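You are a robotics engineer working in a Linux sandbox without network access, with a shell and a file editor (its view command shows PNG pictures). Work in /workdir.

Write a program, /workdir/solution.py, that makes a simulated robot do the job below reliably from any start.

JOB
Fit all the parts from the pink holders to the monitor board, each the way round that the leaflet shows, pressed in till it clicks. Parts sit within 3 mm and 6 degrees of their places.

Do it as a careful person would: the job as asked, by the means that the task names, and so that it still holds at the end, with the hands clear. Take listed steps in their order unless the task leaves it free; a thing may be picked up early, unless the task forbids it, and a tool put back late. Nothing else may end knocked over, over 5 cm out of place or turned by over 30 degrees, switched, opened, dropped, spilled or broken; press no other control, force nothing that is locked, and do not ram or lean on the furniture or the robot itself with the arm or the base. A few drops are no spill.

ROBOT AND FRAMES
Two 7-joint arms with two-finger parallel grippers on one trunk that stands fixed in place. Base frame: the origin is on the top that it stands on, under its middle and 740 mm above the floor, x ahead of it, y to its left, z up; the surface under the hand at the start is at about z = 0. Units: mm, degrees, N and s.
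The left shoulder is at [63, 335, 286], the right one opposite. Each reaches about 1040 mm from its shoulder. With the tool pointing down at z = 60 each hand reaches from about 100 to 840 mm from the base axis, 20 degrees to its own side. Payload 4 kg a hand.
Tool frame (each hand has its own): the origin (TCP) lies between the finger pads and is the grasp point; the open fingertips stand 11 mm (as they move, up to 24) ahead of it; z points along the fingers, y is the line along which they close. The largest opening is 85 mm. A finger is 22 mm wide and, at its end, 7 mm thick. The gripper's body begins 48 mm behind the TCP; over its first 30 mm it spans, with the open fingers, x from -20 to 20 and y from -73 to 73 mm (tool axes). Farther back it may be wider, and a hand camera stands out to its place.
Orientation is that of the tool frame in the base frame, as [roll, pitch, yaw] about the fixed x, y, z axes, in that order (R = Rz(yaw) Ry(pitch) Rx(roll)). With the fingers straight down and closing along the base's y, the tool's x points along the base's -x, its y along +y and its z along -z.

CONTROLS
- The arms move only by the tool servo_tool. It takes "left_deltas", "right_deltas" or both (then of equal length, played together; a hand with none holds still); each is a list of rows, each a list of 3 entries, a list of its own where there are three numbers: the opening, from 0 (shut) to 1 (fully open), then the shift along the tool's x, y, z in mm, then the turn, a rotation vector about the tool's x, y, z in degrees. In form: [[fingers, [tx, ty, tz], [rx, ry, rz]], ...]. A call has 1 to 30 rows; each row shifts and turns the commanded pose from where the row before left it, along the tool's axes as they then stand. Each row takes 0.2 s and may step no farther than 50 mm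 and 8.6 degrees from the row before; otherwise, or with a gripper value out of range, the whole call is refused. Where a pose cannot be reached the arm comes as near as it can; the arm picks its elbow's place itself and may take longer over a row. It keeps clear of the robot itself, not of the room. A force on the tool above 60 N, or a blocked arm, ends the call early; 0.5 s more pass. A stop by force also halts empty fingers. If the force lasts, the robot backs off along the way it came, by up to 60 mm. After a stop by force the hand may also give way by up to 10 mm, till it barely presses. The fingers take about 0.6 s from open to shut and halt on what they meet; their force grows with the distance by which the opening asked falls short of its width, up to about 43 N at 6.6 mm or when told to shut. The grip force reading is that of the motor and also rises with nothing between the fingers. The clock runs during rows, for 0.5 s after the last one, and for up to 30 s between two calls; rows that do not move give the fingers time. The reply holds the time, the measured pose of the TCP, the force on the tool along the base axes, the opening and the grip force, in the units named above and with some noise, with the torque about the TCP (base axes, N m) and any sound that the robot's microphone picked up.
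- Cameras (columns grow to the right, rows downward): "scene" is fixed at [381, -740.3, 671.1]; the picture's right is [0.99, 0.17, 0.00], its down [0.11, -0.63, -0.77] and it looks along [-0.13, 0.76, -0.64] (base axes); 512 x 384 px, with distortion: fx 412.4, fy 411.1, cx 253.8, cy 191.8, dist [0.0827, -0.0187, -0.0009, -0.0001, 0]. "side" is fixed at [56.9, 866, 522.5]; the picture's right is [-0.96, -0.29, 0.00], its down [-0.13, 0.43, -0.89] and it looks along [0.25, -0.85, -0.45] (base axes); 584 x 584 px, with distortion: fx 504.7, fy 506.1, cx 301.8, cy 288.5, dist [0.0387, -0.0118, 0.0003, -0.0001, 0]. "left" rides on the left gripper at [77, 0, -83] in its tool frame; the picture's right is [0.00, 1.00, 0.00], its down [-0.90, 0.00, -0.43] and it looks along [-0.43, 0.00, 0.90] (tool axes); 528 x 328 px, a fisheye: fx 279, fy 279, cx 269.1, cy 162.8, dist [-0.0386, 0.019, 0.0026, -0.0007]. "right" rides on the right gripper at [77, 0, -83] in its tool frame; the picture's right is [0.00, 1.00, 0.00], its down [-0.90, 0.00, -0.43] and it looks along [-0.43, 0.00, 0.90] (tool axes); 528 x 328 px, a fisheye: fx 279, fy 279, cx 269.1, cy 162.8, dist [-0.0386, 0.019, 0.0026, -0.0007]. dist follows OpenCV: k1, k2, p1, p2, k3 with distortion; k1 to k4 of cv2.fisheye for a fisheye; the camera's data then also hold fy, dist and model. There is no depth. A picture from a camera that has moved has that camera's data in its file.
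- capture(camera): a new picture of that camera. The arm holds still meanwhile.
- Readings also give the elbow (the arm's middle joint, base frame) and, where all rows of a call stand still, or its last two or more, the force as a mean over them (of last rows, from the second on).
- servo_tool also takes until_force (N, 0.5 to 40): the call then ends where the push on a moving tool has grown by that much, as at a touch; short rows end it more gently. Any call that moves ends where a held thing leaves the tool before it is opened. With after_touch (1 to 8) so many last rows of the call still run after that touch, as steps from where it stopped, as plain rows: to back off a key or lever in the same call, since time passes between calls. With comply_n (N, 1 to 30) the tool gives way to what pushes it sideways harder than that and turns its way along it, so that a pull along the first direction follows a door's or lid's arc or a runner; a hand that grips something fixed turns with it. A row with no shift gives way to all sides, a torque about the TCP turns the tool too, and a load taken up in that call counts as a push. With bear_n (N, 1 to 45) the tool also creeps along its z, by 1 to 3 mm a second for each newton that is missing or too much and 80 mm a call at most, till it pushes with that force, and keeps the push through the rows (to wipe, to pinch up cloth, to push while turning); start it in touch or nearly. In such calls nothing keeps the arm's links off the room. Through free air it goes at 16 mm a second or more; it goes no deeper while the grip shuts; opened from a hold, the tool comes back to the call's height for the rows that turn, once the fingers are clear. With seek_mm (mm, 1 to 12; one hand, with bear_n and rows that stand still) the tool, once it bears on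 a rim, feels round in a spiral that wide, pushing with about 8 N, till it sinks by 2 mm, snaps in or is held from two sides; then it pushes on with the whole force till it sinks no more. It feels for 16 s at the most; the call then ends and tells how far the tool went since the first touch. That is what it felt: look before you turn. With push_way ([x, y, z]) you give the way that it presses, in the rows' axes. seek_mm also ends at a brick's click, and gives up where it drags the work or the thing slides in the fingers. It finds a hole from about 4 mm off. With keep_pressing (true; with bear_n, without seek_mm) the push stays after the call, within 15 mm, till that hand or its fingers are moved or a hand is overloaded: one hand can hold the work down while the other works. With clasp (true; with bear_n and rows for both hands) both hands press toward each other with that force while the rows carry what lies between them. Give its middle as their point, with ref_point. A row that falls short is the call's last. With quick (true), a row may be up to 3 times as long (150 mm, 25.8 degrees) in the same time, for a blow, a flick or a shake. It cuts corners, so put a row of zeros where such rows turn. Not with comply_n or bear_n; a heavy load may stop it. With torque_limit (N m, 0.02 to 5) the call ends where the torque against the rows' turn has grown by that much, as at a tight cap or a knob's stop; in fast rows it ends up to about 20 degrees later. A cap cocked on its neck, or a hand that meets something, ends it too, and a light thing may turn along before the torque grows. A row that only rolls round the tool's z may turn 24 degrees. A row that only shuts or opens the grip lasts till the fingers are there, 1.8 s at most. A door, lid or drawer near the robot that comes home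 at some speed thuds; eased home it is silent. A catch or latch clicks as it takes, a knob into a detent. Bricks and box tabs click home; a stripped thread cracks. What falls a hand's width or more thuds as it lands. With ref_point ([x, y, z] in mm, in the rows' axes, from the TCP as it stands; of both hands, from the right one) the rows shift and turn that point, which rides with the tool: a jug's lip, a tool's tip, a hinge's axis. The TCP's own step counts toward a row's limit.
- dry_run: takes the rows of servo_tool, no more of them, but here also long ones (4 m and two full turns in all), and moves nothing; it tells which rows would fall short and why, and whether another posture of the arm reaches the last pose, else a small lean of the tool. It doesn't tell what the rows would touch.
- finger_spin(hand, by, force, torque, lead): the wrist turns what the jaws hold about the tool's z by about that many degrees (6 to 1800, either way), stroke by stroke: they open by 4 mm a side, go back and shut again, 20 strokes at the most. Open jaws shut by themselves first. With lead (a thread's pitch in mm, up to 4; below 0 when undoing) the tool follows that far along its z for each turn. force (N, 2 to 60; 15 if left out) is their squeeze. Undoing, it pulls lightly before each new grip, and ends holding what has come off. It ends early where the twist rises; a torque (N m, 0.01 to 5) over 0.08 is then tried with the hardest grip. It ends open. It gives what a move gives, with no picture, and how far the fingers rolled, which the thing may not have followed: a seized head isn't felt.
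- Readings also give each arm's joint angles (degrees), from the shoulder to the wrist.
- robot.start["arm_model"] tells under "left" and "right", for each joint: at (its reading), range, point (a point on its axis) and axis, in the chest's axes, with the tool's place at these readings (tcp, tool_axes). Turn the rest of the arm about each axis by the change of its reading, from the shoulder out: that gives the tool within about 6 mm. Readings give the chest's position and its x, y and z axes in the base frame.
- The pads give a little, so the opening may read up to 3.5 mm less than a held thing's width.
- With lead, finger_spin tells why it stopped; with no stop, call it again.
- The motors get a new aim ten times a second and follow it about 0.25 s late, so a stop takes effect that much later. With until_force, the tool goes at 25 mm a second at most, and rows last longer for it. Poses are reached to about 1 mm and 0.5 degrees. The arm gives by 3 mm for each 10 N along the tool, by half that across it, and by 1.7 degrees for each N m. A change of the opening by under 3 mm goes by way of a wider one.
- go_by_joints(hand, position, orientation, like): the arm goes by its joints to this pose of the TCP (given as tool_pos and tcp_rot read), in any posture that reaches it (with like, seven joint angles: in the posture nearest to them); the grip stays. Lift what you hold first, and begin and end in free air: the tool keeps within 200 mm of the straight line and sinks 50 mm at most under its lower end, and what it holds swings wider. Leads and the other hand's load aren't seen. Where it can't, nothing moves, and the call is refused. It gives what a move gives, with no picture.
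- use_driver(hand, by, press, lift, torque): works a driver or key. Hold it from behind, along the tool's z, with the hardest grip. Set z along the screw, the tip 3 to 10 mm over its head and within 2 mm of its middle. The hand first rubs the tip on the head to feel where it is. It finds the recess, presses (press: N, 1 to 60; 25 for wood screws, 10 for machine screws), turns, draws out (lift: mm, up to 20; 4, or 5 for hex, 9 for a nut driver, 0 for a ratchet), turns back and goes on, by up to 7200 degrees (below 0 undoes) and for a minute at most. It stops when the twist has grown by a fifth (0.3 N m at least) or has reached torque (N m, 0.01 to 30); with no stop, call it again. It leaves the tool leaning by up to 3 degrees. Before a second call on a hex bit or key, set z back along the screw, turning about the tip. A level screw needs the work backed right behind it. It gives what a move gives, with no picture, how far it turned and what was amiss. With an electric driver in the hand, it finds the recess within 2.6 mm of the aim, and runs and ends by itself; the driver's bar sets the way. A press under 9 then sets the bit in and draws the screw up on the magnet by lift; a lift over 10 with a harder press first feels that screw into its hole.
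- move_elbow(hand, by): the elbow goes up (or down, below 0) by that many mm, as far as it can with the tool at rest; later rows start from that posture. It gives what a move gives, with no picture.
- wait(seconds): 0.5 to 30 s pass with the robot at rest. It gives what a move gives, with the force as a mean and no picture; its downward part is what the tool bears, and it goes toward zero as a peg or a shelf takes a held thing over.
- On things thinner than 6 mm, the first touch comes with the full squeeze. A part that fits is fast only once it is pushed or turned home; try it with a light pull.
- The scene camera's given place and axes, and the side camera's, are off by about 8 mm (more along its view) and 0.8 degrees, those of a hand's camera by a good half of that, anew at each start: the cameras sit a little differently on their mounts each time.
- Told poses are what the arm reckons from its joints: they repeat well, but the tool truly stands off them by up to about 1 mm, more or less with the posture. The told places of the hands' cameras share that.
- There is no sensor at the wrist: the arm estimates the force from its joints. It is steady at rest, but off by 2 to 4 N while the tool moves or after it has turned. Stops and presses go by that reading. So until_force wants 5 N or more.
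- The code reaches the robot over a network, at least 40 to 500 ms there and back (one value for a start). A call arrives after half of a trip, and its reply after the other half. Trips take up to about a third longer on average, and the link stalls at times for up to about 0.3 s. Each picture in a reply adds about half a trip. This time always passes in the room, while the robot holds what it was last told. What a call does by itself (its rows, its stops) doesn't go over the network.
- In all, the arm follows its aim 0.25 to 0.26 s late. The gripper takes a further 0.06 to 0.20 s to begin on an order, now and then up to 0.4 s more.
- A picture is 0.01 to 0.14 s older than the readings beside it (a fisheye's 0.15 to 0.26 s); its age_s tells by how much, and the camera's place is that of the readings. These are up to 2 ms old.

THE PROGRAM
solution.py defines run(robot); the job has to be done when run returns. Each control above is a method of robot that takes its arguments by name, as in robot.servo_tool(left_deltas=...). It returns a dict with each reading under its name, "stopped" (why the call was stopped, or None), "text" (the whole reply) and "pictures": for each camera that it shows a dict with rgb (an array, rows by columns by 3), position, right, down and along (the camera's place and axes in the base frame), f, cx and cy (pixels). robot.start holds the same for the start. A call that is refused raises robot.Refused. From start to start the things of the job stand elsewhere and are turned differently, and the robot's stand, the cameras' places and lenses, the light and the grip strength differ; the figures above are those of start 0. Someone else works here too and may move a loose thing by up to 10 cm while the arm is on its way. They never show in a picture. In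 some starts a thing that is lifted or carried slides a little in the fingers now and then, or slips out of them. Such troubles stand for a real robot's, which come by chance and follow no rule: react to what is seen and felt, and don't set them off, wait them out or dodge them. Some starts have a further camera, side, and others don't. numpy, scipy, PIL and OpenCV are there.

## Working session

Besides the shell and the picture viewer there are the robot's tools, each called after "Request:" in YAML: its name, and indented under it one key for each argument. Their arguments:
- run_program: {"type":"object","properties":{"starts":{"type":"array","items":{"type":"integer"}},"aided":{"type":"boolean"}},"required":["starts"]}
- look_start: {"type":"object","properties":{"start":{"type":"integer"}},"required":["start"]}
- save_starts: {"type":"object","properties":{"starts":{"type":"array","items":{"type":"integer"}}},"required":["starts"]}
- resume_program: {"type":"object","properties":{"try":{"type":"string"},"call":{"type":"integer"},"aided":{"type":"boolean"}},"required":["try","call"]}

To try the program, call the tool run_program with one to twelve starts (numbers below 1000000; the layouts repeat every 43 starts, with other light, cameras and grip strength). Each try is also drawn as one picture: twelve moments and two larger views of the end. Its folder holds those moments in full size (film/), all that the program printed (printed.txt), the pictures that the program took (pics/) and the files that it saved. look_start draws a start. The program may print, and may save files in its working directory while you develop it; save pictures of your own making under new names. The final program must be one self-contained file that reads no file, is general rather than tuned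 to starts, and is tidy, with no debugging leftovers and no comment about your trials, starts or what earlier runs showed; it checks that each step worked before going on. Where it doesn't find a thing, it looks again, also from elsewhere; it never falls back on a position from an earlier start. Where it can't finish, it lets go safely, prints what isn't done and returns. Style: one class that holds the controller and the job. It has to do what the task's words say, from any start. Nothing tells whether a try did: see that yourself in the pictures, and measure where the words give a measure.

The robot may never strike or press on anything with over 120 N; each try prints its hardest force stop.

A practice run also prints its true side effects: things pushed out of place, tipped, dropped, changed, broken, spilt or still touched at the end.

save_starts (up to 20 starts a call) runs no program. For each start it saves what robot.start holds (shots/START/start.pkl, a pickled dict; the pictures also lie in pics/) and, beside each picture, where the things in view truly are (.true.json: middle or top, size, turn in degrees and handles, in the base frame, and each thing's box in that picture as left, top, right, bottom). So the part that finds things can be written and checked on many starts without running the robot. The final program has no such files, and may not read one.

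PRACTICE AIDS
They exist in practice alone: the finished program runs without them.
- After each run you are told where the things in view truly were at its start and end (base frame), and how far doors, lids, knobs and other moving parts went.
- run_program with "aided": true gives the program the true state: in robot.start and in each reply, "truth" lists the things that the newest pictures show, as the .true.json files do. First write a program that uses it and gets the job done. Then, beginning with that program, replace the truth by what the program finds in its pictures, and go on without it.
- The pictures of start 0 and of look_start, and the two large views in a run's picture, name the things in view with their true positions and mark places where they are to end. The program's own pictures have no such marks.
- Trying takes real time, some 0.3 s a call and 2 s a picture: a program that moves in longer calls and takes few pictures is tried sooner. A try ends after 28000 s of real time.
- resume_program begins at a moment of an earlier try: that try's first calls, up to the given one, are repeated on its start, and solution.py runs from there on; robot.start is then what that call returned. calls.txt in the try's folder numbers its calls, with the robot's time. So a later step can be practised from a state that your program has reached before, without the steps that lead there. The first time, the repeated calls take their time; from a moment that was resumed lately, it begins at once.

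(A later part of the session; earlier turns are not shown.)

```bash
cd /workdir && ls && wc -l src/*.py
```

```text
__pycache__
pics
runs
shots
solution.py
src
start0
tools
view
x
   129 src/a_models.py
   142 src/b_geometry.py
    97 src/c_hand.py
   360 src/d_vision.py
   201 src/e_survey.py
   371 src/f_plan.py
   632 src/g_job.py
  1932 total
```

```bash
cd /workdir && cat src/g_job.py | sed -n 1,420p
```

```text
# ---------------------------------------------------------------- the controller and the job

# For the left hand; the right one takes their mirror images.
PARKING = 180, 600, 320
SURVEY_POINTS = (230, 400, 260), (440, 390, 305), (380, 230, 240), (220, 170, 240), (330, 40, 240)
BOARD_VIEWS = (-90, 0, 230), (-170, -10, 190), (-20, 20, 200), (-90, 25, 185)
SPOTTING_ORDER = 'display', 'controller', 'clock', 'card', 'buzzer', 'relay', 'green plug', 'orange plug', 'knob', \
    'red fuse', 'yellow fuse'
ATTEMPTS = 16


class BoardAssembly:
    """Moves the arms, keeps a model of the bench, and fits the parts. Whatever goes wrong raises RuntimeError."""

    def __init__(self, robot):
        self.robot, self.readings, self.clicked = robot, robot.start, False
        self.random = np.random.default_rng(0)
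        self.openings = dict.fromkeys(SIDES, FULL_OPENING)
        self.parked, self.pressed, self.fitted = set(), set(), set()
        self.tints = {hand: table_tint(robot.start['pictures'][hand]['rgb']) for hand in SIDES}
        self.mounts, self.table_colours = {}, {}
        self.board = self.bench = self.leaflet = self.held = None
        self.holders, self.loose, self.surveys, self.doubtful = [], [], 0, True
        self.room = room_among([(model('stand'), np.eye(4)), (model('unseen'), np.eye(4))])

    # ------------------------------------------------------------ moving

    def command(self, control, **arguments):
        """Runs a control, and tells why it stopped early if it did."""
        self.readings = getattr(self.robot, control)(**arguments)
        heard, stopped = self.readings.get('heard', ''), self.readings['stopped']
        if 'snap' in heard or 'pop' in heard:
            self.clicked = heard.rfind('snap') > heard.rfind('pop')
        if self.held and stopped and 'left the tool' in stopped:
            self.lose_part()
        return stopped

    def tool(self, hand):
        turn = Rotation.from_euler('xyz', self.readings[f'{hand}_tcp_rot'], degrees=True)
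        return pose(self.readings[f'{hand}_tool_pos'], turn.as_rotvec(degrees=True))

    def joints(self, hand):
        return np.array(self.readings[f'{hand}_joint angles'])

    def bulk(self, hand):
        """Points all over a hand and what it holds, in its tool frame."""
        points = hand_points(round(self.openings[hand]), 12)
        if self.held and self.held.hand == hand:
            return np.vstack([points, apply(inverse(self.held.tool), shell(SHAPES[self.held.kind], 6))])
        return points

    def servo(self, hand, steps, **options):
        rows = [[self.openings[hand] / FULL_OPENING, list(map(float, shift)), list(map(float, turn))] for shift, turn in steps]
        return self.command('servo_tool', **{f'{hand}_deltas': rows}, **options)

    def stand(self, hand, count, **options):
        return self.servo(hand, [((0, 0, 0), (0, 0, 0))] * count, **options)

    def set_fingers(self, hand, opening):
        if opening != self.openings[hand]:
            self.openings[hand] = opening
            self.stand(hand, 5)

    def glide(self, hand, goal, step=15, **options):
        """Goes straight to a tool pose, and tells whether it stopped on the way."""
        change = inverse(self.tool(hand)) @ goal
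        shift, turn = change[:3, 3], rotation_of(change)
        count = min(28, math.ceil(max(np.linalg.norm(shift) / step, np.linalg.norm(turn) / 3, 1)))
        steps = [(shift @ pose(turn=turn * index / count)[:3, :3] / count, turn / count) for index in range(count)]
        return self.servo(hand, steps + [((0, 0, 0), (0, 0, 0))] * (1 if options else 2), **options)

    def feel_to(self, hand, goal, slack):
        """Goes gently to a tool pose; something must not stop it more than the slack short of it."""
        for _ in range(3):
            before = math.dist(self.tool(hand)[:3, 3], goal[:3, 3])
            self.glide(hand, goal, 5, until_force=7)
            left = math.dist(self.tool(hand)[:3, 3], goal[:3, 3])
            if left < slack:
                return
            if before - left < 1.5:
                break
        self.doubtful = True
        raise RuntimeError('something is in the way')

    def rise(self, hand, *more_points):
        """Draws a hand up till it is free to travel."""
        points, here = np.vstack([self.bulk(hand), *more_points]), self.tool(hand)
        if clearance(self.room.travel, apply(here, points)) < 2:
            above = lifted(here, points, self.room) if self.held else pose_above(here, points, self.room)
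            way = above[:3, 3] - here[:3, 3]
            self.glide(hand, pose(way * min(1, 150 / np.linalg.norm(way))) @ here, 10)

    def hop(self, hand, joints, tool, halvings=2):
        """Turns all joints evenly to a posture; where the robot declines, in two halves."""
        angles = Rotation.from_matrix(tool[:3, :3]).as_euler('xyz', degrees=True)
        try:
            if self.command('go_by_joints', hand=hand, position=tool[:3, 3].tolist(), orientation=angles.tolist(),
                            like=joints.tolist()):
                self.doubtful = True
                raise RuntimeError('the arm was stopped on its way')
        except self.robot.Refused:
            if not halvings:
                raise
            middle = (self.joints(hand) + joints) / 2
            self.hop(hand, middle, arm_at(hand, middle)[0][0], halvings - 1)
            self.hop(hand, joints, tool, halvings - 1)

    def reaches(self, hand, goal, below=None, opening=None):
        """Takes a hand round everything to a tool pose, if it can, in a posture fit to go on to the pose below."""
        below, opening, refused = goal if below is None else below, opening or self.openings[hand], []
        if not len(postures_over(hand, goal, below, self.room)[0]):
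            return False
        self.rise(hand, hand_points(round(opening), 12))
        self.set_fingers(hand, opening)
        self.parked.discard(hand)
        for count in (0, 12, 24, 24, 40):
            route = plan_route(hand, (self.joints(hand), self.tool(hand)), goal, below, self.bulk(hand), self.room,
                               refused, self.random.normal(0, 25, (count, 7)))
            if not route:
                if count and self.tool(hand)[2, 3] < 200:
                    self.glide(hand, pose((0, 0, 50)) @ self.tool(hand), 10, until_force=10)
                continue
            try:
                for joints, tool in route:
                    self.hop(hand, joints, tool)
                return True
            except self.robot.Refused:
                if math.dist(self.tool(hand)[:3, 3], goal[:3, 3]) < 50 and angle_between(self.tool(hand), goal) < 20:
                    self.glide(hand, goal, 5, until_force=7)
                    return math.dist(self.tool(hand)[:3, 3], goal[:3, 3]) < 3
                refused.append(joints)
        return False

    def travel(self, hand, goal, below=None, opening=None):
        if not self.reaches(hand, goal, below, opening):
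            raise RuntimeError('the arm finds no way')

    def travel_to_easiest(self, hand, goals):
        def effort(goal):
            joints, costs = clear_postures(hand, goal, self.room)
            return (costs + joint_gap(joints, self.joints(hand)) / 60).min(initial=np.inf)

        if not any(self.reaches(hand, goal) for goal in sorted(goals, key=effort)[:3]):
            raise RuntimeError('the arm finds no way')

    def park(self, hand):
        if hand not in self.parked:
            place = np.multiply(PARKING, (1, SIDES[hand], 1))
            self.travel_to_easiest(hand, [yawed(yaw, place) @ DOWN for yaw in range(0, 360, 45)])
            self.parked.add(hand)

    def make_way_for(self, hand):
        self.park(OTHER[hand])

    # ------------------------------------------------------------ looking

    def look(self, hand):
        """A view from a hand's camera, with its colours balanced on the table."""
        self.command('wait', seconds=0.5)
        picture = self.robot.capture(camera=hand)['pictures'][hand]
        colour = table_colour(picture['rgb'], self.tints[hand])
        if colour is not None:
            self.table_colours[hand] = colour
        gain = np.float32(MATERIALS['table'][0]) / np.float32(self.table_colours.get(hand, MATERIALS['table'][0]))
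        rgb = np.minimum(picture['rgb'] * gain, 255 * gain.min())
        turn = Rotation.from_matrix(np.transpose([picture[axis] for axis in ('right', 'down', 'along')]))
        return SimpleNamespace(
            pose=pose(picture['position'], turn.as_rotvec(degrees=True)) @ self.mounts.get(hand, np.eye(4)),
            rgb=rgb, smooth=np.sqrt(cv2.GaussianBlur(rgb, (0, 0), 0.5) + 8), dist=picture['dist'],
            focal=np.array([picture['f'], picture['fy']]), centre=np.array([picture['cx'], picture['cy']]),
            fingers=(body(finger_solids(self.readings[f'{hand}_opening'])), self.tool(hand)))

    def look_from(self, hand, tools):
        """Views from those of the tool poses that the hand can reach."""
        self.make_way_for(hand)
        views, opening = [], self.openings[hand] if self.held else FULL_OPENING
        for tool in tools:
            tool = lifted(tool, np.vstack([self.bulk(hand), hand_points(round(opening), 12)]), self.room)
            if self.reaches(hand, tool, opening=opening):
                views.append(self.look(hand))
        return views

    def board_views(self, hand):
        return self.look_from(hand, [facing(self.board[:3, 3] + (0, 0, 15), yaw * SIDES[hand], pitch, distance)
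                                     for yaw, pitch, distance in BOARD_VIEWS])

    def things(self, without=None):
        """All that is known to be on the bench, as (shape, pose)."""
        return [(model('stand'), np.eye(4)), (model('bench'), self.board), (model('leaflet'), self.leaflet),
                (model('board'), self.board), *self.holders, *self.fitted_things(),
                *((model(part.kind), part.place) for part in self.loose if part is not without)]

    def seat(self, step):
        return self.board @ pose(STEPS[step][1])

    def fitted_things(self, without=None):
        return [(model(KINDS[step]), self.seat(step)) for step in self.fitted if step != without]

    def unfitted(self):
        return [step for step in range(len(STEPS)) if step not in self.fitted]

    def ground(self):
        return height_map([(model('board'), self.board), *self.holders])

    def refit_board(self, views, reaches, things=()):
        """Updates the board's pose, and gives it as these views show it; None if they don't."""
        seen, share = fit_edges(views, model('board'), self.board, (5, 5, 1, 0.3, 0.3, 3), reaches,
                                [*self.fitted_things(), *things], 2.5)
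        if share < 0.3:
            return None
        self.board = yawed(math.degrees(math.atan2(seen[1, 0], seen[0, 0])), seen[:3, 3] * (1, 1, 0))
        return seen

    def survey(self):
        """Looks over the whole bench, each time from other places, and finds all that is on it."""
        by_hand, swing = {}, min(self.surveys, 1)
        self.surveys += 1
        for hand, side in SIDES.items():
            by_hand[hand] = self.look_from(hand, [
                yawed(-90 * side + swing * self.random.uniform(-35, 35),
                      np.add((x, y * side + 30, z), swing * self.random.uniform(-30, 30, 3))) @ DOWN
                for x, y, z in SURVEY_POINTS])
        views = by_hand['left'] + by_hand['right']
        self.find_fixtures(views)
        for hand in reversed(SIDES):
            if hand not in self.mounts:
                self.calibrate(hand, by_hand[hand])
        self.find_fixtures(views)
        if self.refit_board(best_views(views, self.board[:3, 3], [], 4), (9, 7, 5, 3, 2, 1.5)) is None:
            raise RuntimeError('the board does not show clearly')
        self.loose, self.holders = [], []
        self.holders = find_holders(views, self.things())
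        ground = self.ground()
        for step in sorted(self.unfitted(), key=lambda step: SPOTTING_ORDER.index(KINDS[step])):
            part = (spot_part(views, KINDS[step], self.bench, ground, self.things())
                    or find_in_socket(views, KINDS[step], self.seat(step), self.things()))
            if part:
                self.loose.append(part)
        self.room, self.doubtful = room_among(self.things()), False

    def find_fixtures(self, views):
        bare, board = mosaic(views, bench_grid(2.5), set(), [])[TABLE], find_board(views)
        leaflet = None if board is None else find_leaflet(views, bare, board)
        if leaflet is None:
            raise RuntimeError('the board or the leaflet is not in sight')
        self.board, self.leaflet, self.bench = board, leaflet, find_bench(bare)
        self.room = room_among(self.things())

    def calibrate(self, hand, views):
        mount, board, count = calibrate(views + self.board_views(hand), self.board)
        if count < 3:
            raise RuntimeError(f'the {hand} camera cannot be calibrated')
        self.mounts[hand], self.board = mount, board

    def inspect(self, part, step=None):
        """Looks at a part closely from three sides, and corrects its pose and its neighbours'."""
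        near, turn = apply(part.place, model(part.kind).centre), self.random.uniform(0, 30)
        self.room = room_among(self.things())
        plans = {hand: plan_views(hand, self.joints(hand), near, self.room, self.things(part), turn) for hand in SIDES}
        hand = min(SIDES, key=lambda hand: plans[hand][1] + (hand in self.parked))
        views = self.look_from(hand, plans[hand][0])
        doubtful, self.doubtful = self.doubtful, True
        if not views:
            raise RuntimeError('it cannot be looked at')
        for index, (shape, place) in enumerate(self.holders):
            if (np.abs(apply(inverse(place), near)[:2]) < (120, 170)).all():
                place, share = fit_edges(views, shape, place, LEVEL, (4, 3, 2, 1.5), self.things(), 3)
                if share < 0.25:
                    raise RuntimeError('a holder has moved')
                self.holders[index] = shape, place
        if (np.abs(apply(inverse(self.board), near)[:2]) < (160, 120)).all() and self.refit_board(views, (4, 3, 2, 1.5)) is None:
            raise RuntimeError('the board has moved')
        seen, others = None, self.things(part)
        if step is not None and sits(part, self.seat(step), 10):
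            seen = find_in_socket(views, part.kind, self.seat(step), others)
        if not seen:
            seen = (fit_part(views, part.kind, near, self.ground(), others) if part.quality else
                    spot_part(views, part.kind, self.bench, self.ground(), others))
            if not seen or seen.quality < 0.65 or seen.edges < 0.4:
                raise RuntimeError('it is not where it was')
        part.place, part.quality = seen.place, seen.quality
        for other in self.loose:
            if other is not part and math.dist(other.place[:3, 3], part.place[:3, 3]) < 90:
                seen = track(views, other.kind, other.place, (1.5, 1.5, 1, 3, 3, 3), self.things(other))
                other.place = seen.place if seen.edges > 0.4 else other.place
        self.doubtful = doubtful

    def see_held_part(self, view):
        """Corrects the grip by where the view shows the part between the fingers."""
        held, tool = self.held, self.tool(self.held.hand)
        seen = track([view], held.kind, tool @ inverse(held.tool), (1.5, 0.5, 0.8, 1, 5, 0.01 if held.kind in ROUND else 1),
                     self.things(), tool[:3, :3])
        if seen.edges < 0.25:
            raise RuntimeError('it does not show clearly between the fingers')
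        held.tool = inverse(seen.place) @ tool

    def find_pins(self):
        """Turns the buzzer's underside toward the other hand's camera, which tells how its pins stand."""
        held, side, other = self.held, SIDES[self.held.hand], OTHER[self.held.hand]
        place = pose((self.board[0, 3] + 50, 30 * side, 110), (-90 * side, 0, 0))
        self.travel_to_easiest(held.hand, [lifted(spun @ held.tool, self.bulk(held.hand), self.room)
                                           for spun in equivalent(place, 12)])
        self.check_hold()
        views = []
        for aside in (8, -8, 16, -16, 24, -24):
            if len(views) < 2 and self.reaches(other, facing(self.held_place()[:3, 3], (90 + aside) * side, -52, 155)):
                views.append(self.look(other))
        self.park(other)
        if not views:
            raise RuntimeError('its pins cannot be looked at')
        held.tool = yawed(-pin_spin(views, self.held_place())) @ held.tool

    # ------------------------------------------------------------ handling

    def choose_grip(self, part, seat, tolls):
        """A grip that takes the part to its seat, else one that takes it to a better place; and which it is."""
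        kind, room = part.kind, room_among(self.things(part))
        source = site(kind, part.place, room, 63, 60)
        target = None if seat is None else site(kind, seat, room, 46, 30, kind == 'buzzer')
        grip = target and plan_grip(kind, source, target, tolls)
        if grip:
            return grip, True
        spots = free_spots(self.bench, room_among(self.things()), part.place[:3, 3], 3)
        return plan_detour(kind, source, target, tolls, resting_places(kind, spots), room), False

    def pick_up(self, part, grip):
        hand, below = grip.hand, grip.source @ grip.tool
        self.make_way_for(hand)
        self.travel(hand, pose_above(below, hand_points(round(grip.opening), 12), self.room), below, grip.opening)
        seen = track([self.look(hand)], part.kind, grip.source, (2, 2, 0.01, 0.01, 0.01, 0.01 if part.kind in ROUND else 1),
                     self.things(part))
        if seen.edges < 0.3 or math.dist(seen.place[:3, 3], grip.source[:3, 3]) > 5:
            self.doubtful = True
            raise RuntimeError('it has moved')
        below = seen.place @ grip.tool
        self.feel_to(hand, pose(way_out(below) * 30) @ below, 3)
        self.feel_to(hand, below, 2)
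        if np.ptp(apply(seen.place, hull(part.kind))[:, 2]) < 8:
            self.glide(hand, pose((0, 0, -5)) @ below, 0.7, until_force=5)
            if lowest(part.kind, seen.place) > 2.5:
                self.glide(hand, pose((0, 0, 1.2)) @ self.tool(hand))
        self.set_fingers(hand, carrying(grip.width))
        if not -2 < self.readings[f'{hand}_opening'] - grip.width < 3:
            self.set_fingers(hand, grip.opening)
            raise RuntimeError('the fingers missed it')
        grip.tool, self.held = inverse(seen.place) @ self.tool(hand), grip
        self.loose.remove(part)
        self.room = room_among(self.things())
        self.rise(hand)
        self.check_hold()

    def check_hold(self):
        hand = self.held.hand
        if self.readings[f'{hand}_opening'] < self.openings[hand] + 1.2 and self.readings[f'{hand}_opening'] < self.held.width - 2.5:
            self.lose_part()

    def lose_part(self):
        """Notes that the held part lies somewhere under the hand."""
        self.loose.insert(0, SimpleNamespace(kind=self.held.kind, place=self.place_below(), quality=0))
        self.held = None
        raise RuntimeError('it slipped out of the fingers')

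    def placing(self, place):
        """The cost of putting the held part at a place, and how far the fingers may open there."""
        tool = pose((0, 0, 1.5)) @ place @ self.held.tool
        if np.isinf(leaning_cost(tool, 70, 40)):
            return np.inf, 0
        leeway = np.linspace(0, 1, 3).repeat([1, 14, 14])[:, None] * np.vstack([(0, 0, 0), sphere(14), sphere(14)])
        costs, openings = hold_costs(tool, self.held.width, 2 * leeway, self.room)
        costs = costs[list(SIDES).index(self.held.hand)] + 3 * np.linalg.norm(leeway, axis=1)
        return costs.min() + leaning_cost(tool, 70, 40), openings[costs.argmin()]

    def carry_over(self, places):
        """Carries the held part to over the best of some places, and gives that place's index."""
        costs = [self.placing(place)[0] + math.dist(place[:3, 3], self.held_place()[:3, 3]) / 200 for place in places]
        if np.isinf(min(costs)):
            raise RuntimeError('the hand has no room to put it there')
        hand, below = self.held.hand, places[np.argmin(costs)] @ self.held.tool
        self.travel(hand, lifted(below, self.bulk(hand), self.room), below)
        self.check_hold()
        return int(np.argmin(costs))

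    def let_go(self, opening):
        hand, self.held = self.held.hand, None
        self.set_fingers(hand, opening)
        self.room = room_among(self.things())
        self.rise(hand)

    def held_place(self):
        return self.tool(self.held.hand) @ inverse(self.held.tool)

    def place_below(self):
        """The pose that the held part would have if it were lowered straight onto what is under it."""
        place = self.held_place()
        return pose((0, 0, height_at(self.room.heights, place[:3, 3]) - lowest(self.held.kind, place))) @ place

    def lower(self, place):
        """Lowers the held part till it touches at a place, and lets go."""
        held, opening = self.held, self.placing(place)[1] or opening_for(self.held.width, 6)
        self.glide(held.hand, pose((0, 0, 8)) @ place @ held.tool, 5, until_force=7)
        self.glide(held.hand, pose((0, 0, -1)) @ place @ held.tool, 1, until_force=5)
        self.loose.insert(0, SimpleNamespace(kind=held.kind, place=self.held_place(), quality=0))
        self.let_go(opening)

    def put_down(self, places):
        self.lower(places[self.carry_over(places)])

    def put_aside(self):
        """Gets rid of the held part gently, on the bare bench or where it came from."""
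        held = self.held
        self.rise(held.hand)
        self.make_way_for(held.hand)
        places = resting_places(held.kind, free_spots(self.bench, self.room, self.tool(held.hand)[:3, 3], 2))
        places = [place for place in places if np.isfinite(self.placing(place)[0])]
        self.put_down(places or [held.source])

    def aim(self, seat):
        """From a new picture, the tool pose at which the held part would sit in its seat."""
```

```bash
cd /workdir && cat src/g_job.py | sed -n 420,640p
```

```text
        """From a new picture, the tool pose at which the held part would sit in its seat."""
        held, view = self.held, self.look(self.held.hand)
        self.check_hold()
        self.see_held_part(view)
        board = self.refit_board([view], (6, 4, 2.5, 1.5), [(model(held.kind), self.held_place())])
        if board is None:
            self.doubtful = True
            raise RuntimeError('the board has moved')
        return pose(apply(board, seat[:3, 3]) - apply(self.board, seat[:3, 3])) @ self.board @ seat @ held.tool

    def bear_down(self, hand, force, count=8, **options):
        self.stand(hand, count, bear_n=force, push_way=(-self.tool(hand)[2, :3]).tolist(), **options)

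    def note_click(self, step):
        self.pressed = self.pressed | {step} if self.clicked else self.pressed - {step}

    def press(self, seated, depth):
        """Feels the held part into its socket and presses ever harder till it clicks, then fully home."""
        hand, self.clicked = self.held.hand, False
        self.glide(hand, pose((0, 0, -1.5)) @ seated, 1, until_force=6)
        for force, seeking in ((9, False), (11, True), (14, False), (18, False), (22, False)):
            *astray, sunk = seated[:3, 3] - self.tool(hand)[:3, 3] + (0, 0, depth)
            if self.clicked or sunk > depth + 3 or force > 11 and (sunk < 1.2 or math.hypot(*astray) > 4.5):
                break
            if not seeking:
                self.bear_down(hand, force)
            elif sunk < 2.5:
                self.bear_down(hand, force, 3, seek_mm=3)
        if self.clicked and self.tool(hand)[2, 3] > seated[2, 3] + 0.5:
            self.bear_down(hand, 11)

    def touch(self, hand, tool, above):
        """Brings the shut fingertips down, from so far above, to where a tool pose has them on something."""
        self.make_way_for(hand)
        self.travel(hand, lifted(tool, hand_points(1, 12), self.room), tool, 1)
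        self.feel_to(hand, pose((0, 0, above)) @ tool, 3)
        self.glide(hand, pose((0, 0, -2.5)) @ tool, 1, until_force=5)

    def drag(self, part):
        """Draws a part into the open under the shut fingertips, and tells whether there was a way to."""
        room, points = room_among(self.things(part)), apply(part.place, shell(SHAPES[part.kind], 2))
        top = points[points[:, 2] > points[:, 2].max() - 1].mean(0)
        for way in ways_to_drag(part, self.bench, room, self.random)[:8]:
            plan = plan_touch(top, way, (0, 20, -20, 40, -40), room)
            if plan:
                hand, tool = plan
                self.touch(hand, tool, 8)
                self.servo(hand, [(way @ tool[:3, :3] / 15, (0, 0, 0))] * 15, bear_n=5, push_way=(-tool[2, :3]).tolist())
                part.place, part.quality = pose(way) @ part.place, 0
                self.room = room_among(self.things())
                self.rise(hand)
                return True
        return False

    def settle(self, part, step):
        """Presses with the shut fingers on a part that stands in its socket, and tells whether it then sits well."""
        top = apply(self.seat(step), (0, 0, 100 - cast(model(part.kind), (0, 0, 100), DOWN[None, :3, 2])[0][0]))
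        plan = plan_touch(top, np.zeros(3), (0,), room_among(self.things(part)))
        if plan:
            (hand, seated), self.clicked = plan, step in self.pressed
            self.touch(hand, seated, 12)
            for force in (10, 16, 22, 28):
                self.bear_down(hand, force)
                height = self.tool(hand)[2, 3] - seated[2, 3]
                if height < (1.5 if self.clicked else -1.5):
                    break
            self.rise(hand)
            self.note_click(step)
            if height < -4:
                self.doubtful = True
                raise RuntimeError('its socket is empty')
            self.inspect(part, step)
        return step in self.pressed and sits(part, self.seat(step))

    def verify(self, views, steps, slack):
        """Counts the parts of these steps as loose again unless they have clicked and show in their seats."""
        if not views or self.refit_board(views, (6, 4, 2.5, 1.5)) is None:
            self.doubtful = True
            raise RuntimeError('the board does not show where it was')
        for step in steps:
            seat = self.seat(step)
            seen = find_in_socket(views, KINDS[step], seat, [(model('board'), self.board), *self.fitted_things(step)])
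            if step not in self.pressed or not seen or not sits(seen, seat, slack):
                self.fitted.remove(step)
                self.loose.insert(0, SimpleNamespace(kind=KINDS[step], place=seen.place if seen else seat, quality=1))

    def insert(self, step):
        """Takes the held part to its seat and presses it in; one that goes in only halfway is left standing there."""
        held, seat = self.held, pose(STEPS[step][1])
        hand, depth = held.hand, 37 - seat[2, 3] if held.kind == 'knob' else PIN_LENGTH
        seats = equivalent(seat, 2 if held.kind == 'buzzer' else symmetry(held.kind))
        for _ in range(3):
            if held.kind == 'buzzer':
                self.find_pins()
            seat = seats[self.carry_over(self.board @ seats)]
            seated = self.aim(seat)
            cost, opening = self.placing(self.board @ seat)
            if np.isinf(cost):
                raise RuntimeError('it has slid too far between the fingers')
            self.feel_to(hand, pose((0, 0, depth + 5)) @ seated, 3)
            self.set_fingers(hand, max(0, held.width - 10))
            seated = self.aim(seat)
            self.glide(hand, pose((0, 0, depth + 2.5)) @ seated)
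            self.press(seated, depth)
            if self.clicked:
                self.fitted.add(step)
                self.let_go(opening)
                self.note_click(step)
                self.verify([self.look(hand)], [step], 5)
                return
            self.see_held_part(self.look(hand))
            part = SimpleNamespace(kind=held.kind, place=self.held_place(), quality=1)
            if held.kind != 'buzzer' and sits(part, self.board @ seat, depth - 1.5):
                self.loose.insert(0, part)
                self.let_go(opening)
                raise RuntimeError('it is in its socket but has not clicked')
            self.rise(hand)
            self.set_fingers(hand, carrying(held.width))
        raise RuntimeError('it does not go in')

    # ------------------------------------------------------------ the job

    def move_neighbour(self, part):
        """Takes away a loose part that leaves the fingers no room."""
        near = [other for other in self.loose if other is not part and math.dist(other.place[:3, 3], part.place[:3, 3]) < 100]
        if not near:
            raise RuntimeError('the fingers cannot get at it')
        other = near[self.random.integers(len(near))]
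        self.inspect(other)
        grip = self.choose_grip(other, None, np.zeros((len(SIDES), len(grips(other.kind)))))[0]
        if not grip:
            raise RuntimeError('the fingers cannot get at it or its neighbour')
        self.pick_up(other, grip)
        self.put_down([grip.target])

    def attempt(self, step, tolls):
        """One go at fitting a part or, where no grip allows that, at making it possible.

        The tolls, by hand and group of grips, grow for what has been tried, most for a hand that got no hold.
        """
        kind = KINDS[step]
        self.empty_hand()
        if self.doubtful or all(part.kind != kind for part in self.loose):
            self.survey()
        parts = [part for part in self.loose if part.kind == kind]
        if not parts:
            raise RuntimeError('it is not in sight')
        part = min(parts, key=lambda part: math.dist(part.place[:3, 3], self.seat(step)[:3, 3]) > 10)
        self.inspect(part, step)
        if sits(part, self.seat(step), 8) and self.settle(part, step):
            self.loose.remove(part)
            self.fitted.add(step)
            return
        self.pressed.discard(step)
        grip, direct = self.choose_grip(part, self.seat(step), tolls)
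        if not grip:
            if not self.drag(part):
                self.move_neighbour(part)
            tolls /= 2
            return
        tolls[grip.key] += tolls[grip.key] - tolls[grip.key[0]].min() + 0.7
        tolls[grip.key[0]] += 2
        self.pick_up(part, grip)
        tolls[grip.key[0]] -= 2
        if direct:
            self.insert(step)
        else:
            self.put_down([grip.target])

    def review(self):
        if self.doubtful:
            self.survey()
        self.verify(self.board_views(min(SIDES, key=lambda hand: hand in self.parked)), sorted(self.fitted), 2.7)

    def succeeds(self, what, action, *arguments):
        """Tells whether an action ran to its end, and reports why if it did not."""
        try:
            action(*arguments)
        except Exception as trouble:
            print(f'{what}: {trouble}')
            return False
        return True

    def fit(self, step):
        """Tries till a step's part is in its seat, and tells whether it is."""
        kind = KINDS[step]
        tolls = np.zeros((len(SIDES), len(grips(kind))))
        for _ in range(ATTEMPTS):
            if step not in self.fitted:
                self.succeeds(kind, self.attempt, step, tolls)
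        return step in self.fitted

    def empty_hand(self):
        if self.held:
            self.succeeds('putting a part aside', self.put_aside)
        if self.held:
            self.succeeds('setting a part down', self.lower, self.place_below())

    def run(self):
        for _ in range(3):
            if not all(self.fit(step) for step in range(len(STEPS))):
                break
            if self.succeeds('last look', self.review) and not self.unfitted():
                break
        self.empty_hand()
        for hand in SIDES:
            self.succeeds(f'parking the {hand} hand', self.park, hand)
        missing = ', '.join(KINDS[step] for step in self.unfitted())
        print(f'Not fitted: {missing}.' if missing else 'All parts are fitted.')


def run(robot):
    BoardAssembly(robot).run()
```

```bash
cd /workdir && cat src/a_models.py src/b_geometry.py
```

```text
"""Fits the fourteen parts to the monitor board, in the leaflet's order and the way round it shows.

The hand cameras are calibrated on the board's sockets. Each part is found by its colours, its pose is
fitted with a solid model, and one grip is planned that suits both where it lies and where it goes.
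Lengths are in mm and angles in degrees; a pose is a 4 x 4 matrix.
"""
import heapq
import itertools
import math
from functools import lru_cache
from types import SimpleNamespace

import cv2
import numpy as np
from scipy import ndimage
from scipy.optimize import least_squares
from scipy.spatial import ConvexHull
from scipy.spatial.transform import Rotation

# Material: colour in full light, darkest shade as a share of it, gloss.
MATERIALS = {
    'table': ((140, 172, 190), 0.35, 0),
    'pink': ((208, 170, 184), 0.3, 0),
    'board': ((36, 66, 46), 0.3, 14),
    'grey': ((150, 160, 168), 0.15, 0),
    'white': ((216, 228, 226), 0.4, 8),
    'silver': ((205, 224, 233), 0.35, 8),
    'black': ((42, 46, 50), 0.15, 10),
    'red': ((195, 45, 42), 0.35, 18),
    'yellow': ((230, 200, 24), 0.35, 15),
    'orange': ((223, 122, 50), 0.35, 12),
    'green': ((62, 162, 86), 0.3, 12),
    'teal': ((16, 72, 54), 0.3, 15),
    'blue': ((42, 95, 210), 0.35, 15),
    'purple': ((72, 38, 120), 0.35, 15),
    'copper': ((225, 135, 80), 0.3, 25),
    'gold': ((215, 190, 95), 0.4, 25),
}
NAMES = list(MATERIALS)
TABLE, PINK, BOARD, WHITE, SILVER = (NAMES.index(name) for name in ('table', 'pink', 'board', 'white', 'silver'))


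def box(material, x, y, width, depth, bottom, top):
    return material, (x - width / 2, y - depth / 2, bottom), (x + width / 2, y + depth / 2, top), False


def disc(material, x, y, radius, bottom, top):
    return material, (x - radius, y - radius, bottom), (x + radius, y + radius, top), True


def headers(*pins):
    """The black pin blocks under a module, each given by its middle and its length."""
    return [solid for x, length in pins
            for solid in (box('black', x, 0, length, 5, 0, 7), box('black', x, 0, length + 3, 8, 7, 9))]


def fuse(colour):
    return [box(colour, 0, 0, 18.5, 4, 7, 19), box('silver', -4.7, 0, 5.4, 0.8, 0, 7), box('silver', 4.7, 0, 5.4, 0.8, 0, 7)]


def plug(colour, poles):
    places = (np.arange(poles) - (poles - 1) / 2) * 5
    return ([box(colour, 0, 0, poles * 5 + 2.8, 12, 7.4, 22.3), box(colour, 0, 0, poles * 5 - 1.5, 6, 0, 7.4)]
            + [disc('silver', x, 0, 1.7, 22.3, 22.5) for x in places]
            + [box('black', x, y, 2.8, 0.1, 9.7, 13.5) for x in places for y in (-6.05, 6.05)])


# A part's origin lies between the tips of its pins; seated, its axes are the board's.
SHAPES = {
    'card': [box('white', 0, 0, 33.6, 7.6, 27.6, 36.3), box('board', 0, 0, 33, 1.6, 7.2, 27.6),
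             box('red', -11.1, 0, 7.7, 7.4, 36.3, 36.5), box('gold', -6, 0, 15, 1.4, 0, 7.2),
             box('gold', 10.5, 0, 7, 1.4, 0, 7.2)],
    'display': [box('teal', 0, 0, 79.6, 35.6, 9.1, 10.7), box('black', 0, -1.4, 70.6, 24.6, 10.7, 18.6),
                box('blue', 0, -1.4, 64.2, 16.2, 18.6, 18.7), box('yellow', 30, 14.6, 9.8, 5.1, 10.7, 15.6),
                *headers((-26.5, 13), (29, 8))],
    'controller': [box('purple', 0, 0, 51.7, 27.5, 9, 10.6), box('silver', -20, 8.4, 10.5, 7.7, 10.6, 17.6),
                   box('black', 0, 0, 8.4, 7.8, 10.6, 12), box('white', 19.7, -9, 5, 5.4, 10.6, 14.2),
                   *headers((-12.5, 13), (15, 8))],
    'knob': [disc('silver', 0, 0, 9.8, 0, 16.4), disc('black', 0, 0, 3.2, -0.1, 0)],
    'buzzer': [disc('black', 0, 0, 11.2, 7.4, 20.5), disc('white', 0, 0, 5.3, 20.5, 20.6),
               disc('black', 0, 0, 1.4, 20.6, 20.7),
               box('silver', -6.4, 0, 1.9, 1.9, 0, 7.4), box('silver', 6.4, 0, 1.9, 1.9, 0, 7.4)],
    'clock': [box('red', 0, 0, 33.5, 37.5, 9, 10.7), disc('black', 0, 7.8, 10.5, 10.7, 14.3),
              disc('silver', 0, 7.8, 9.9, 14.3, 16.2), box('black', 0, -11, 9.6, 7.4, 10.7, 12),
              *headers((-7, 10), (10, 5))],
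    'relay': [box('blue', 0, 0, 22.5, 15.1, 7.6, 32.4), box('white', -8.1, 0, 4.4, 13.4, 32.4, 32.6),
              box('copper', -6.1, 0, 1.3, 6.3, 0, 7.6), box('copper', 4.9, 0, 6.2, 1.3, 0, 7.6)],
    'red fuse': fuse('red'),
    'yellow fuse': fuse('yellow'),
    'orange plug': plug('orange', 2),
    'green plug': plug('green', 4),
    'board': [box('grey', 0, 0, 244, 164, 0, 4), box('board', 0, 0, 230, 150, 14, 15.6),
              box('silver', 6, 44, 14, 14, 15.6, 24.6), disc('silver', 6, 44, 3, 24.6, 37)]
    + [box(*socket, 15.6, 24.6) for socket in (
        ('grey', -60.3, 44, 71, 10), ('grey', 46, 44, 21.1, 8), ('grey', 89.2, 42, 29.7, 10),
        ('grey', -72.25, -4, 43, 10), ('grey', 4.25, 6, 32.4, 6.5), ('grey', 4.25, -22, 32.4, 6.5),
        ('grey', 4.25, -50, 32.4, 6.5), ('grey', 54.7, 0, 19.6, 11.1), ('grey', 54.7, -42, 19.6, 11.1),
        ('red', 93, 0, 21, 7.45), ('yellow', 93, -42, 21, 7.45), ('green', -88, -50, 23.7, 11.4),
        ('orange', -48, -50, 13.6, 11.4))],
    'wide holder': [box('pink', 0, 0, 152, 256, 0, 5)] + [box('pink', *socket, 5, 14) for socket in (
        (0, 95, 75, 14), (-24, 30, 46, 14), (50, 30, 17, 15), (-40, -30, 36, 10), (40, -30, 23, 15),
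        (-38, -94, 24, 11), (40, -94, 24, 11))],
    'short holder': [box('pink', 0, 0, 152, 256, 0, 5)] + [box('pink', *socket, 5, 14) for socket in (
        (-40, 90, 33, 14), (40, 90, 36, 10), (-40, 28, 23, 15), (40, 28, 36, 10), (-40, -30, 24, 11),
        (40, -30, 27, 15))],
    'sheet': [box('white', 0, 148.5, 420, 297, -1, 0)],
    # The rest is room to keep out of, margins included.
    'unseen': [box('white', 970, 0, 1000, 2000, 0, 280), box('white', 0, 0, 2000, 2000, 0, 150)],
    'leaflet': [box('white', 0, 146, 436, 322, -200, 7)],
    'stand': [disc('grey', 0, 0, 68, 0, 115), disc('grey', -15, 0, 50, 0, 300), disc('grey', -15, 0, 40, 0, 2000),
              disc('grey', 60, 332, 55, 0, 400), disc('grey', 60, -332, 55, 0, 400)],
    'bench': [box('white', 0, 440, 2000, 110, 0, 2000), box('white', 720, 120, 560, 540, 0, 52),
              box('white', 750, 275, 500, 220, 0, 275)],
}
# The leaflet's order, with each part's seat in the board's frame.
STEPS = [('card', (4.3, 6, 17.6)), ('card', (4.3, -22, 17.6)), ('card', (4.3, -50, 17.6)),
         ('display', (-60, 44, 17.6)), ('controller', (-72, -4, 17.6)),
         ('clock', (89, 42, 17.6)), ('buzzer', (46, 44, 17.6)), ('knob', (6, 44, 25.4)),
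         ('relay', (54, 0, 17.6)), ('relay', (54, -42, 17.6)),
         ('red fuse', (93, 0, 17.6)), ('yellow fuse', (93, -42, 17.6)),
         ('orange plug', (-48, -50, 17.6)), ('green plug', (-88, -50, 17.6))]
KINDS = [kind for kind, _ in STEPS]
LEAFLET_SLOPE = 63
ROUND = 'knob', 'buzzer'
EITHER_WAY = 'buzzer', 'red fuse', 'yellow fuse', 'orange plug', 'green plug'
FLAT = 'display', 'controller', 'clock'
TOP_HEAVY = 'card', 'red fuse', 'yellow fuse'
PIN_LENGTH = 7
SOCKET_TOPS = np.float32([14, 24.6])


# ---------------------------------------------------------------- geometry

def pose(shift=(0, 0, 0), turn=(0, 0, 0)):
    matrix = np.eye(4)
    matrix[:3, :3] = Rotation.from_rotvec(turn, degrees=True).as_matrix()
    matrix[:3, 3] = shift
    return matrix


def yawed(angle, shift=(0, 0, 0)):
    return pose(shift, (0, 0, angle))


def apply(matrix, points):
    """Moves points by one pose or by a stack of poses."""
    moved = np.asarray(points) @ np.swapaxes(matrix[..., :3, :3], -1, -2)
    return moved + (matrix[..., None, :3, 3] if np.ndim(points) > 1 else matrix[..., :3, 3])


def inverse(matrix):
    return np.linalg.inv(matrix)


def unit(vectors):
    return vectors / (np.linalg.norm(vectors, axis=-1, keepdims=True) + 1e-12)


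def rotation_of(matrix):
    return Rotation.from_matrix(matrix[:3, :3]).as_rotvec(degrees=True)


def angle_between(first, second):
    return float(np.linalg.norm(rotation_of(inverse(first) @ second)))


def sphere(count):
    """Directions spread evenly over the sphere."""
    index = np.arange(count)
    z = 1 - (2 * index + 1) / count
    return np.c_[np.sqrt(1 - z * z) * np.cos(2.39996 * index), np.sqrt(1 - z * z) * np.sin(2.39996 * index), z]


def spaced(low, high, step, least=1):
    count = max(least, round((high - low) / step))
    return low + (np.arange(count) + 0.5) * (high - low) / count


def body(solids):
    materials, low, high, rounded = zip(*solids)
    low, high = np.array(low, float), np.array(high, float)
    size = high.max(0) - low.min(0)
    return SimpleNamespace(solids=solids, material=np.array([NAMES.index(name) for name in materials]), low=low,
                           high=high, rounded=rounded, centre=low.min(0) + size / 2, size=size,
                           area=np.sort(size)[1:].prod())


@lru_cache(None)
def model(kind):
    return body(SHAPES[kind])


def cast(shape, origin, rays):
    """Distance along each ray to the shape (inf where it misses) and the face met: 3 * solid + axis."""
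    rays = np.where(np.abs(rays) < 1e-7, 1e-7, rays).astype(np.float32)
    origin = np.broadcast_to(origin, rays.shape).astype(np.float32)
    best, face = np.full(len(rays), np.inf, np.float32), np.full(len(rays), -1)
    for index, (low, high, rounded) in enumerate(zip(shape.low, shape.high, shape.rounded)):
        first, second = (np.float32(low) - origin).T / rays.T, (np.float32(high) - origin).T / rays.T
        near, far = np.minimum(first, second), np.maximum(first, second)
        if rounded:
            offset = origin[:, :2] - np.float32(low + high)[:2] / 2
            flat = (rays[:, :2] ** 2).sum(1)
            middle = -(offset * rays[:, :2]).sum(1) / flat
            inside = ((high[0] - low[0]) / 2) ** 2 - ((offset + middle[:, None] * rays[:, :2]) ** 2).sum(1)
            half = np.where(inside > 0, np.sqrt(np.abs(inside) / flat), -1)
            near[:2], far[:2] = middle - half, middle + half
        entry, leave = near.max(0), far.min(0)
        hit = (entry < leave) & (leave > 0) & (entry < best)
        best[hit], face[hit] = entry[hit], 3 * index + near[:, hit].argmax(0)
    return best, face


def shell(solids, step):
    """Points all over the faces and edges of some solids."""
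    found = []
    for _, low, high, rounded in solids:
        size = np.subtract(high, low)
        grid = np.array(list(itertools.product(*[np.linspace(-1, 1, math.ceil(side / step) + 1) for side in size])))
        grid = grid[np.abs(grid).max(1) == 1]
        if rounded:
            grid[:, :2] = unit(grid[:, :2]) * np.abs(grid[:, :2]).max(1, keepdims=True)
        found.append(low + (grid + 1) * size / 2)
    return np.vstack(found)


def skin(shape, step):
    """Points on the outer surface of a shape, with their normals, areas and materials."""
    rows = []
    for low, high, rounded, material in zip(shape.low, shape.high, shape.rounded, shape.material):
        middle, size = (low + high) / 2, high - low
        for axis, end in itertools.product((2,) if rounded else range(3), (0, 1)):
            spans = [spaced(low[k], high[k], step, 1 + (size[k] > 2)) if k != axis else [(low, high)[end][k]]
                     for k in range(3)]
            points = list(itertools.product(*spans))
            area = size.prod() / size[axis] / len(points)
            rows += [(*point, *np.eye(3)[axis] * (2 * end - 1), area, material) for point in points
                     if not rounded or math.dist(point[:2], middle[:2]) < size[0] / 2]
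        if rounded:
            places = list(itertools.product(spaced(0, 2 * np.pi, 2 * step / size[0], 6), spaced(low[2], high[2], step)))
            for angle, z in places:
                normal = np.array([math.cos(angle), math.sin(angle), 0])
                rows.append((*(middle + normal * size[0] / 2)[:2], z, *normal,
                             np.pi * size[0] * size[2] / len(places), material))
    rows = np.array(rows, np.float32)
    outside = cast(shape, rows[:, :3] + 0.02 * rows[:, 3:6], rows[:, 3:6])[0] > 0.25
    rows = rows[outside & (rows[:, 6] > 0.05 * step ** 2)]
    return SimpleNamespace(points=rows[:, :3], normals=rows[:, 3:6], area=rows[:, 6], material=rows[:, 7].astype(int))


def outline(shape, eye, step):
    """Points on the edges of a shape seen from the eye, hidden ones included, with their directions."""
    rows = []
    for low, high, rounded in zip(shape.low, shape.high, shape.rounded):
        middle, size = (low + high) / 2, high - low
        if rounded:
            facing = math.atan2(*(eye - middle)[1::-1])
            grazing = math.acos(min(1, size[0] / 2 / math.dist(eye[:2], middle[:2])))
            places = [(angle, z, False) for angle in spaced(0, 2 * np.pi, 2 * step / size[0], 6)
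                      for z in (low[2], high[2])]
            places += [(facing + side, z, True) for side in (grazing, -grazing) for z in spaced(low[2], high[2], step)]
            for angle, z, upright in places:
                c, s = math.cos(angle), math.sin(angle)
                rows.append((middle[0] + c * size[0] / 2, middle[1] + s * size[0] / 2, z,
                             *((0, 0, 1) if upright else (-s, c, 0))))
            continue
        for axis in np.flatnonzero(size > 2.5):
            spans = [spaced(low[k] + 0.8, high[k] - 0.8, step) if k == axis else (low[k], high[k]) for k in range(3)]
            rows += [(*point, *np.eye(3)[axis]) for point in itertools.product(*spans)]
    rows = np.array(rows)
    return rows[:, :3], rows[:, 3:]
```

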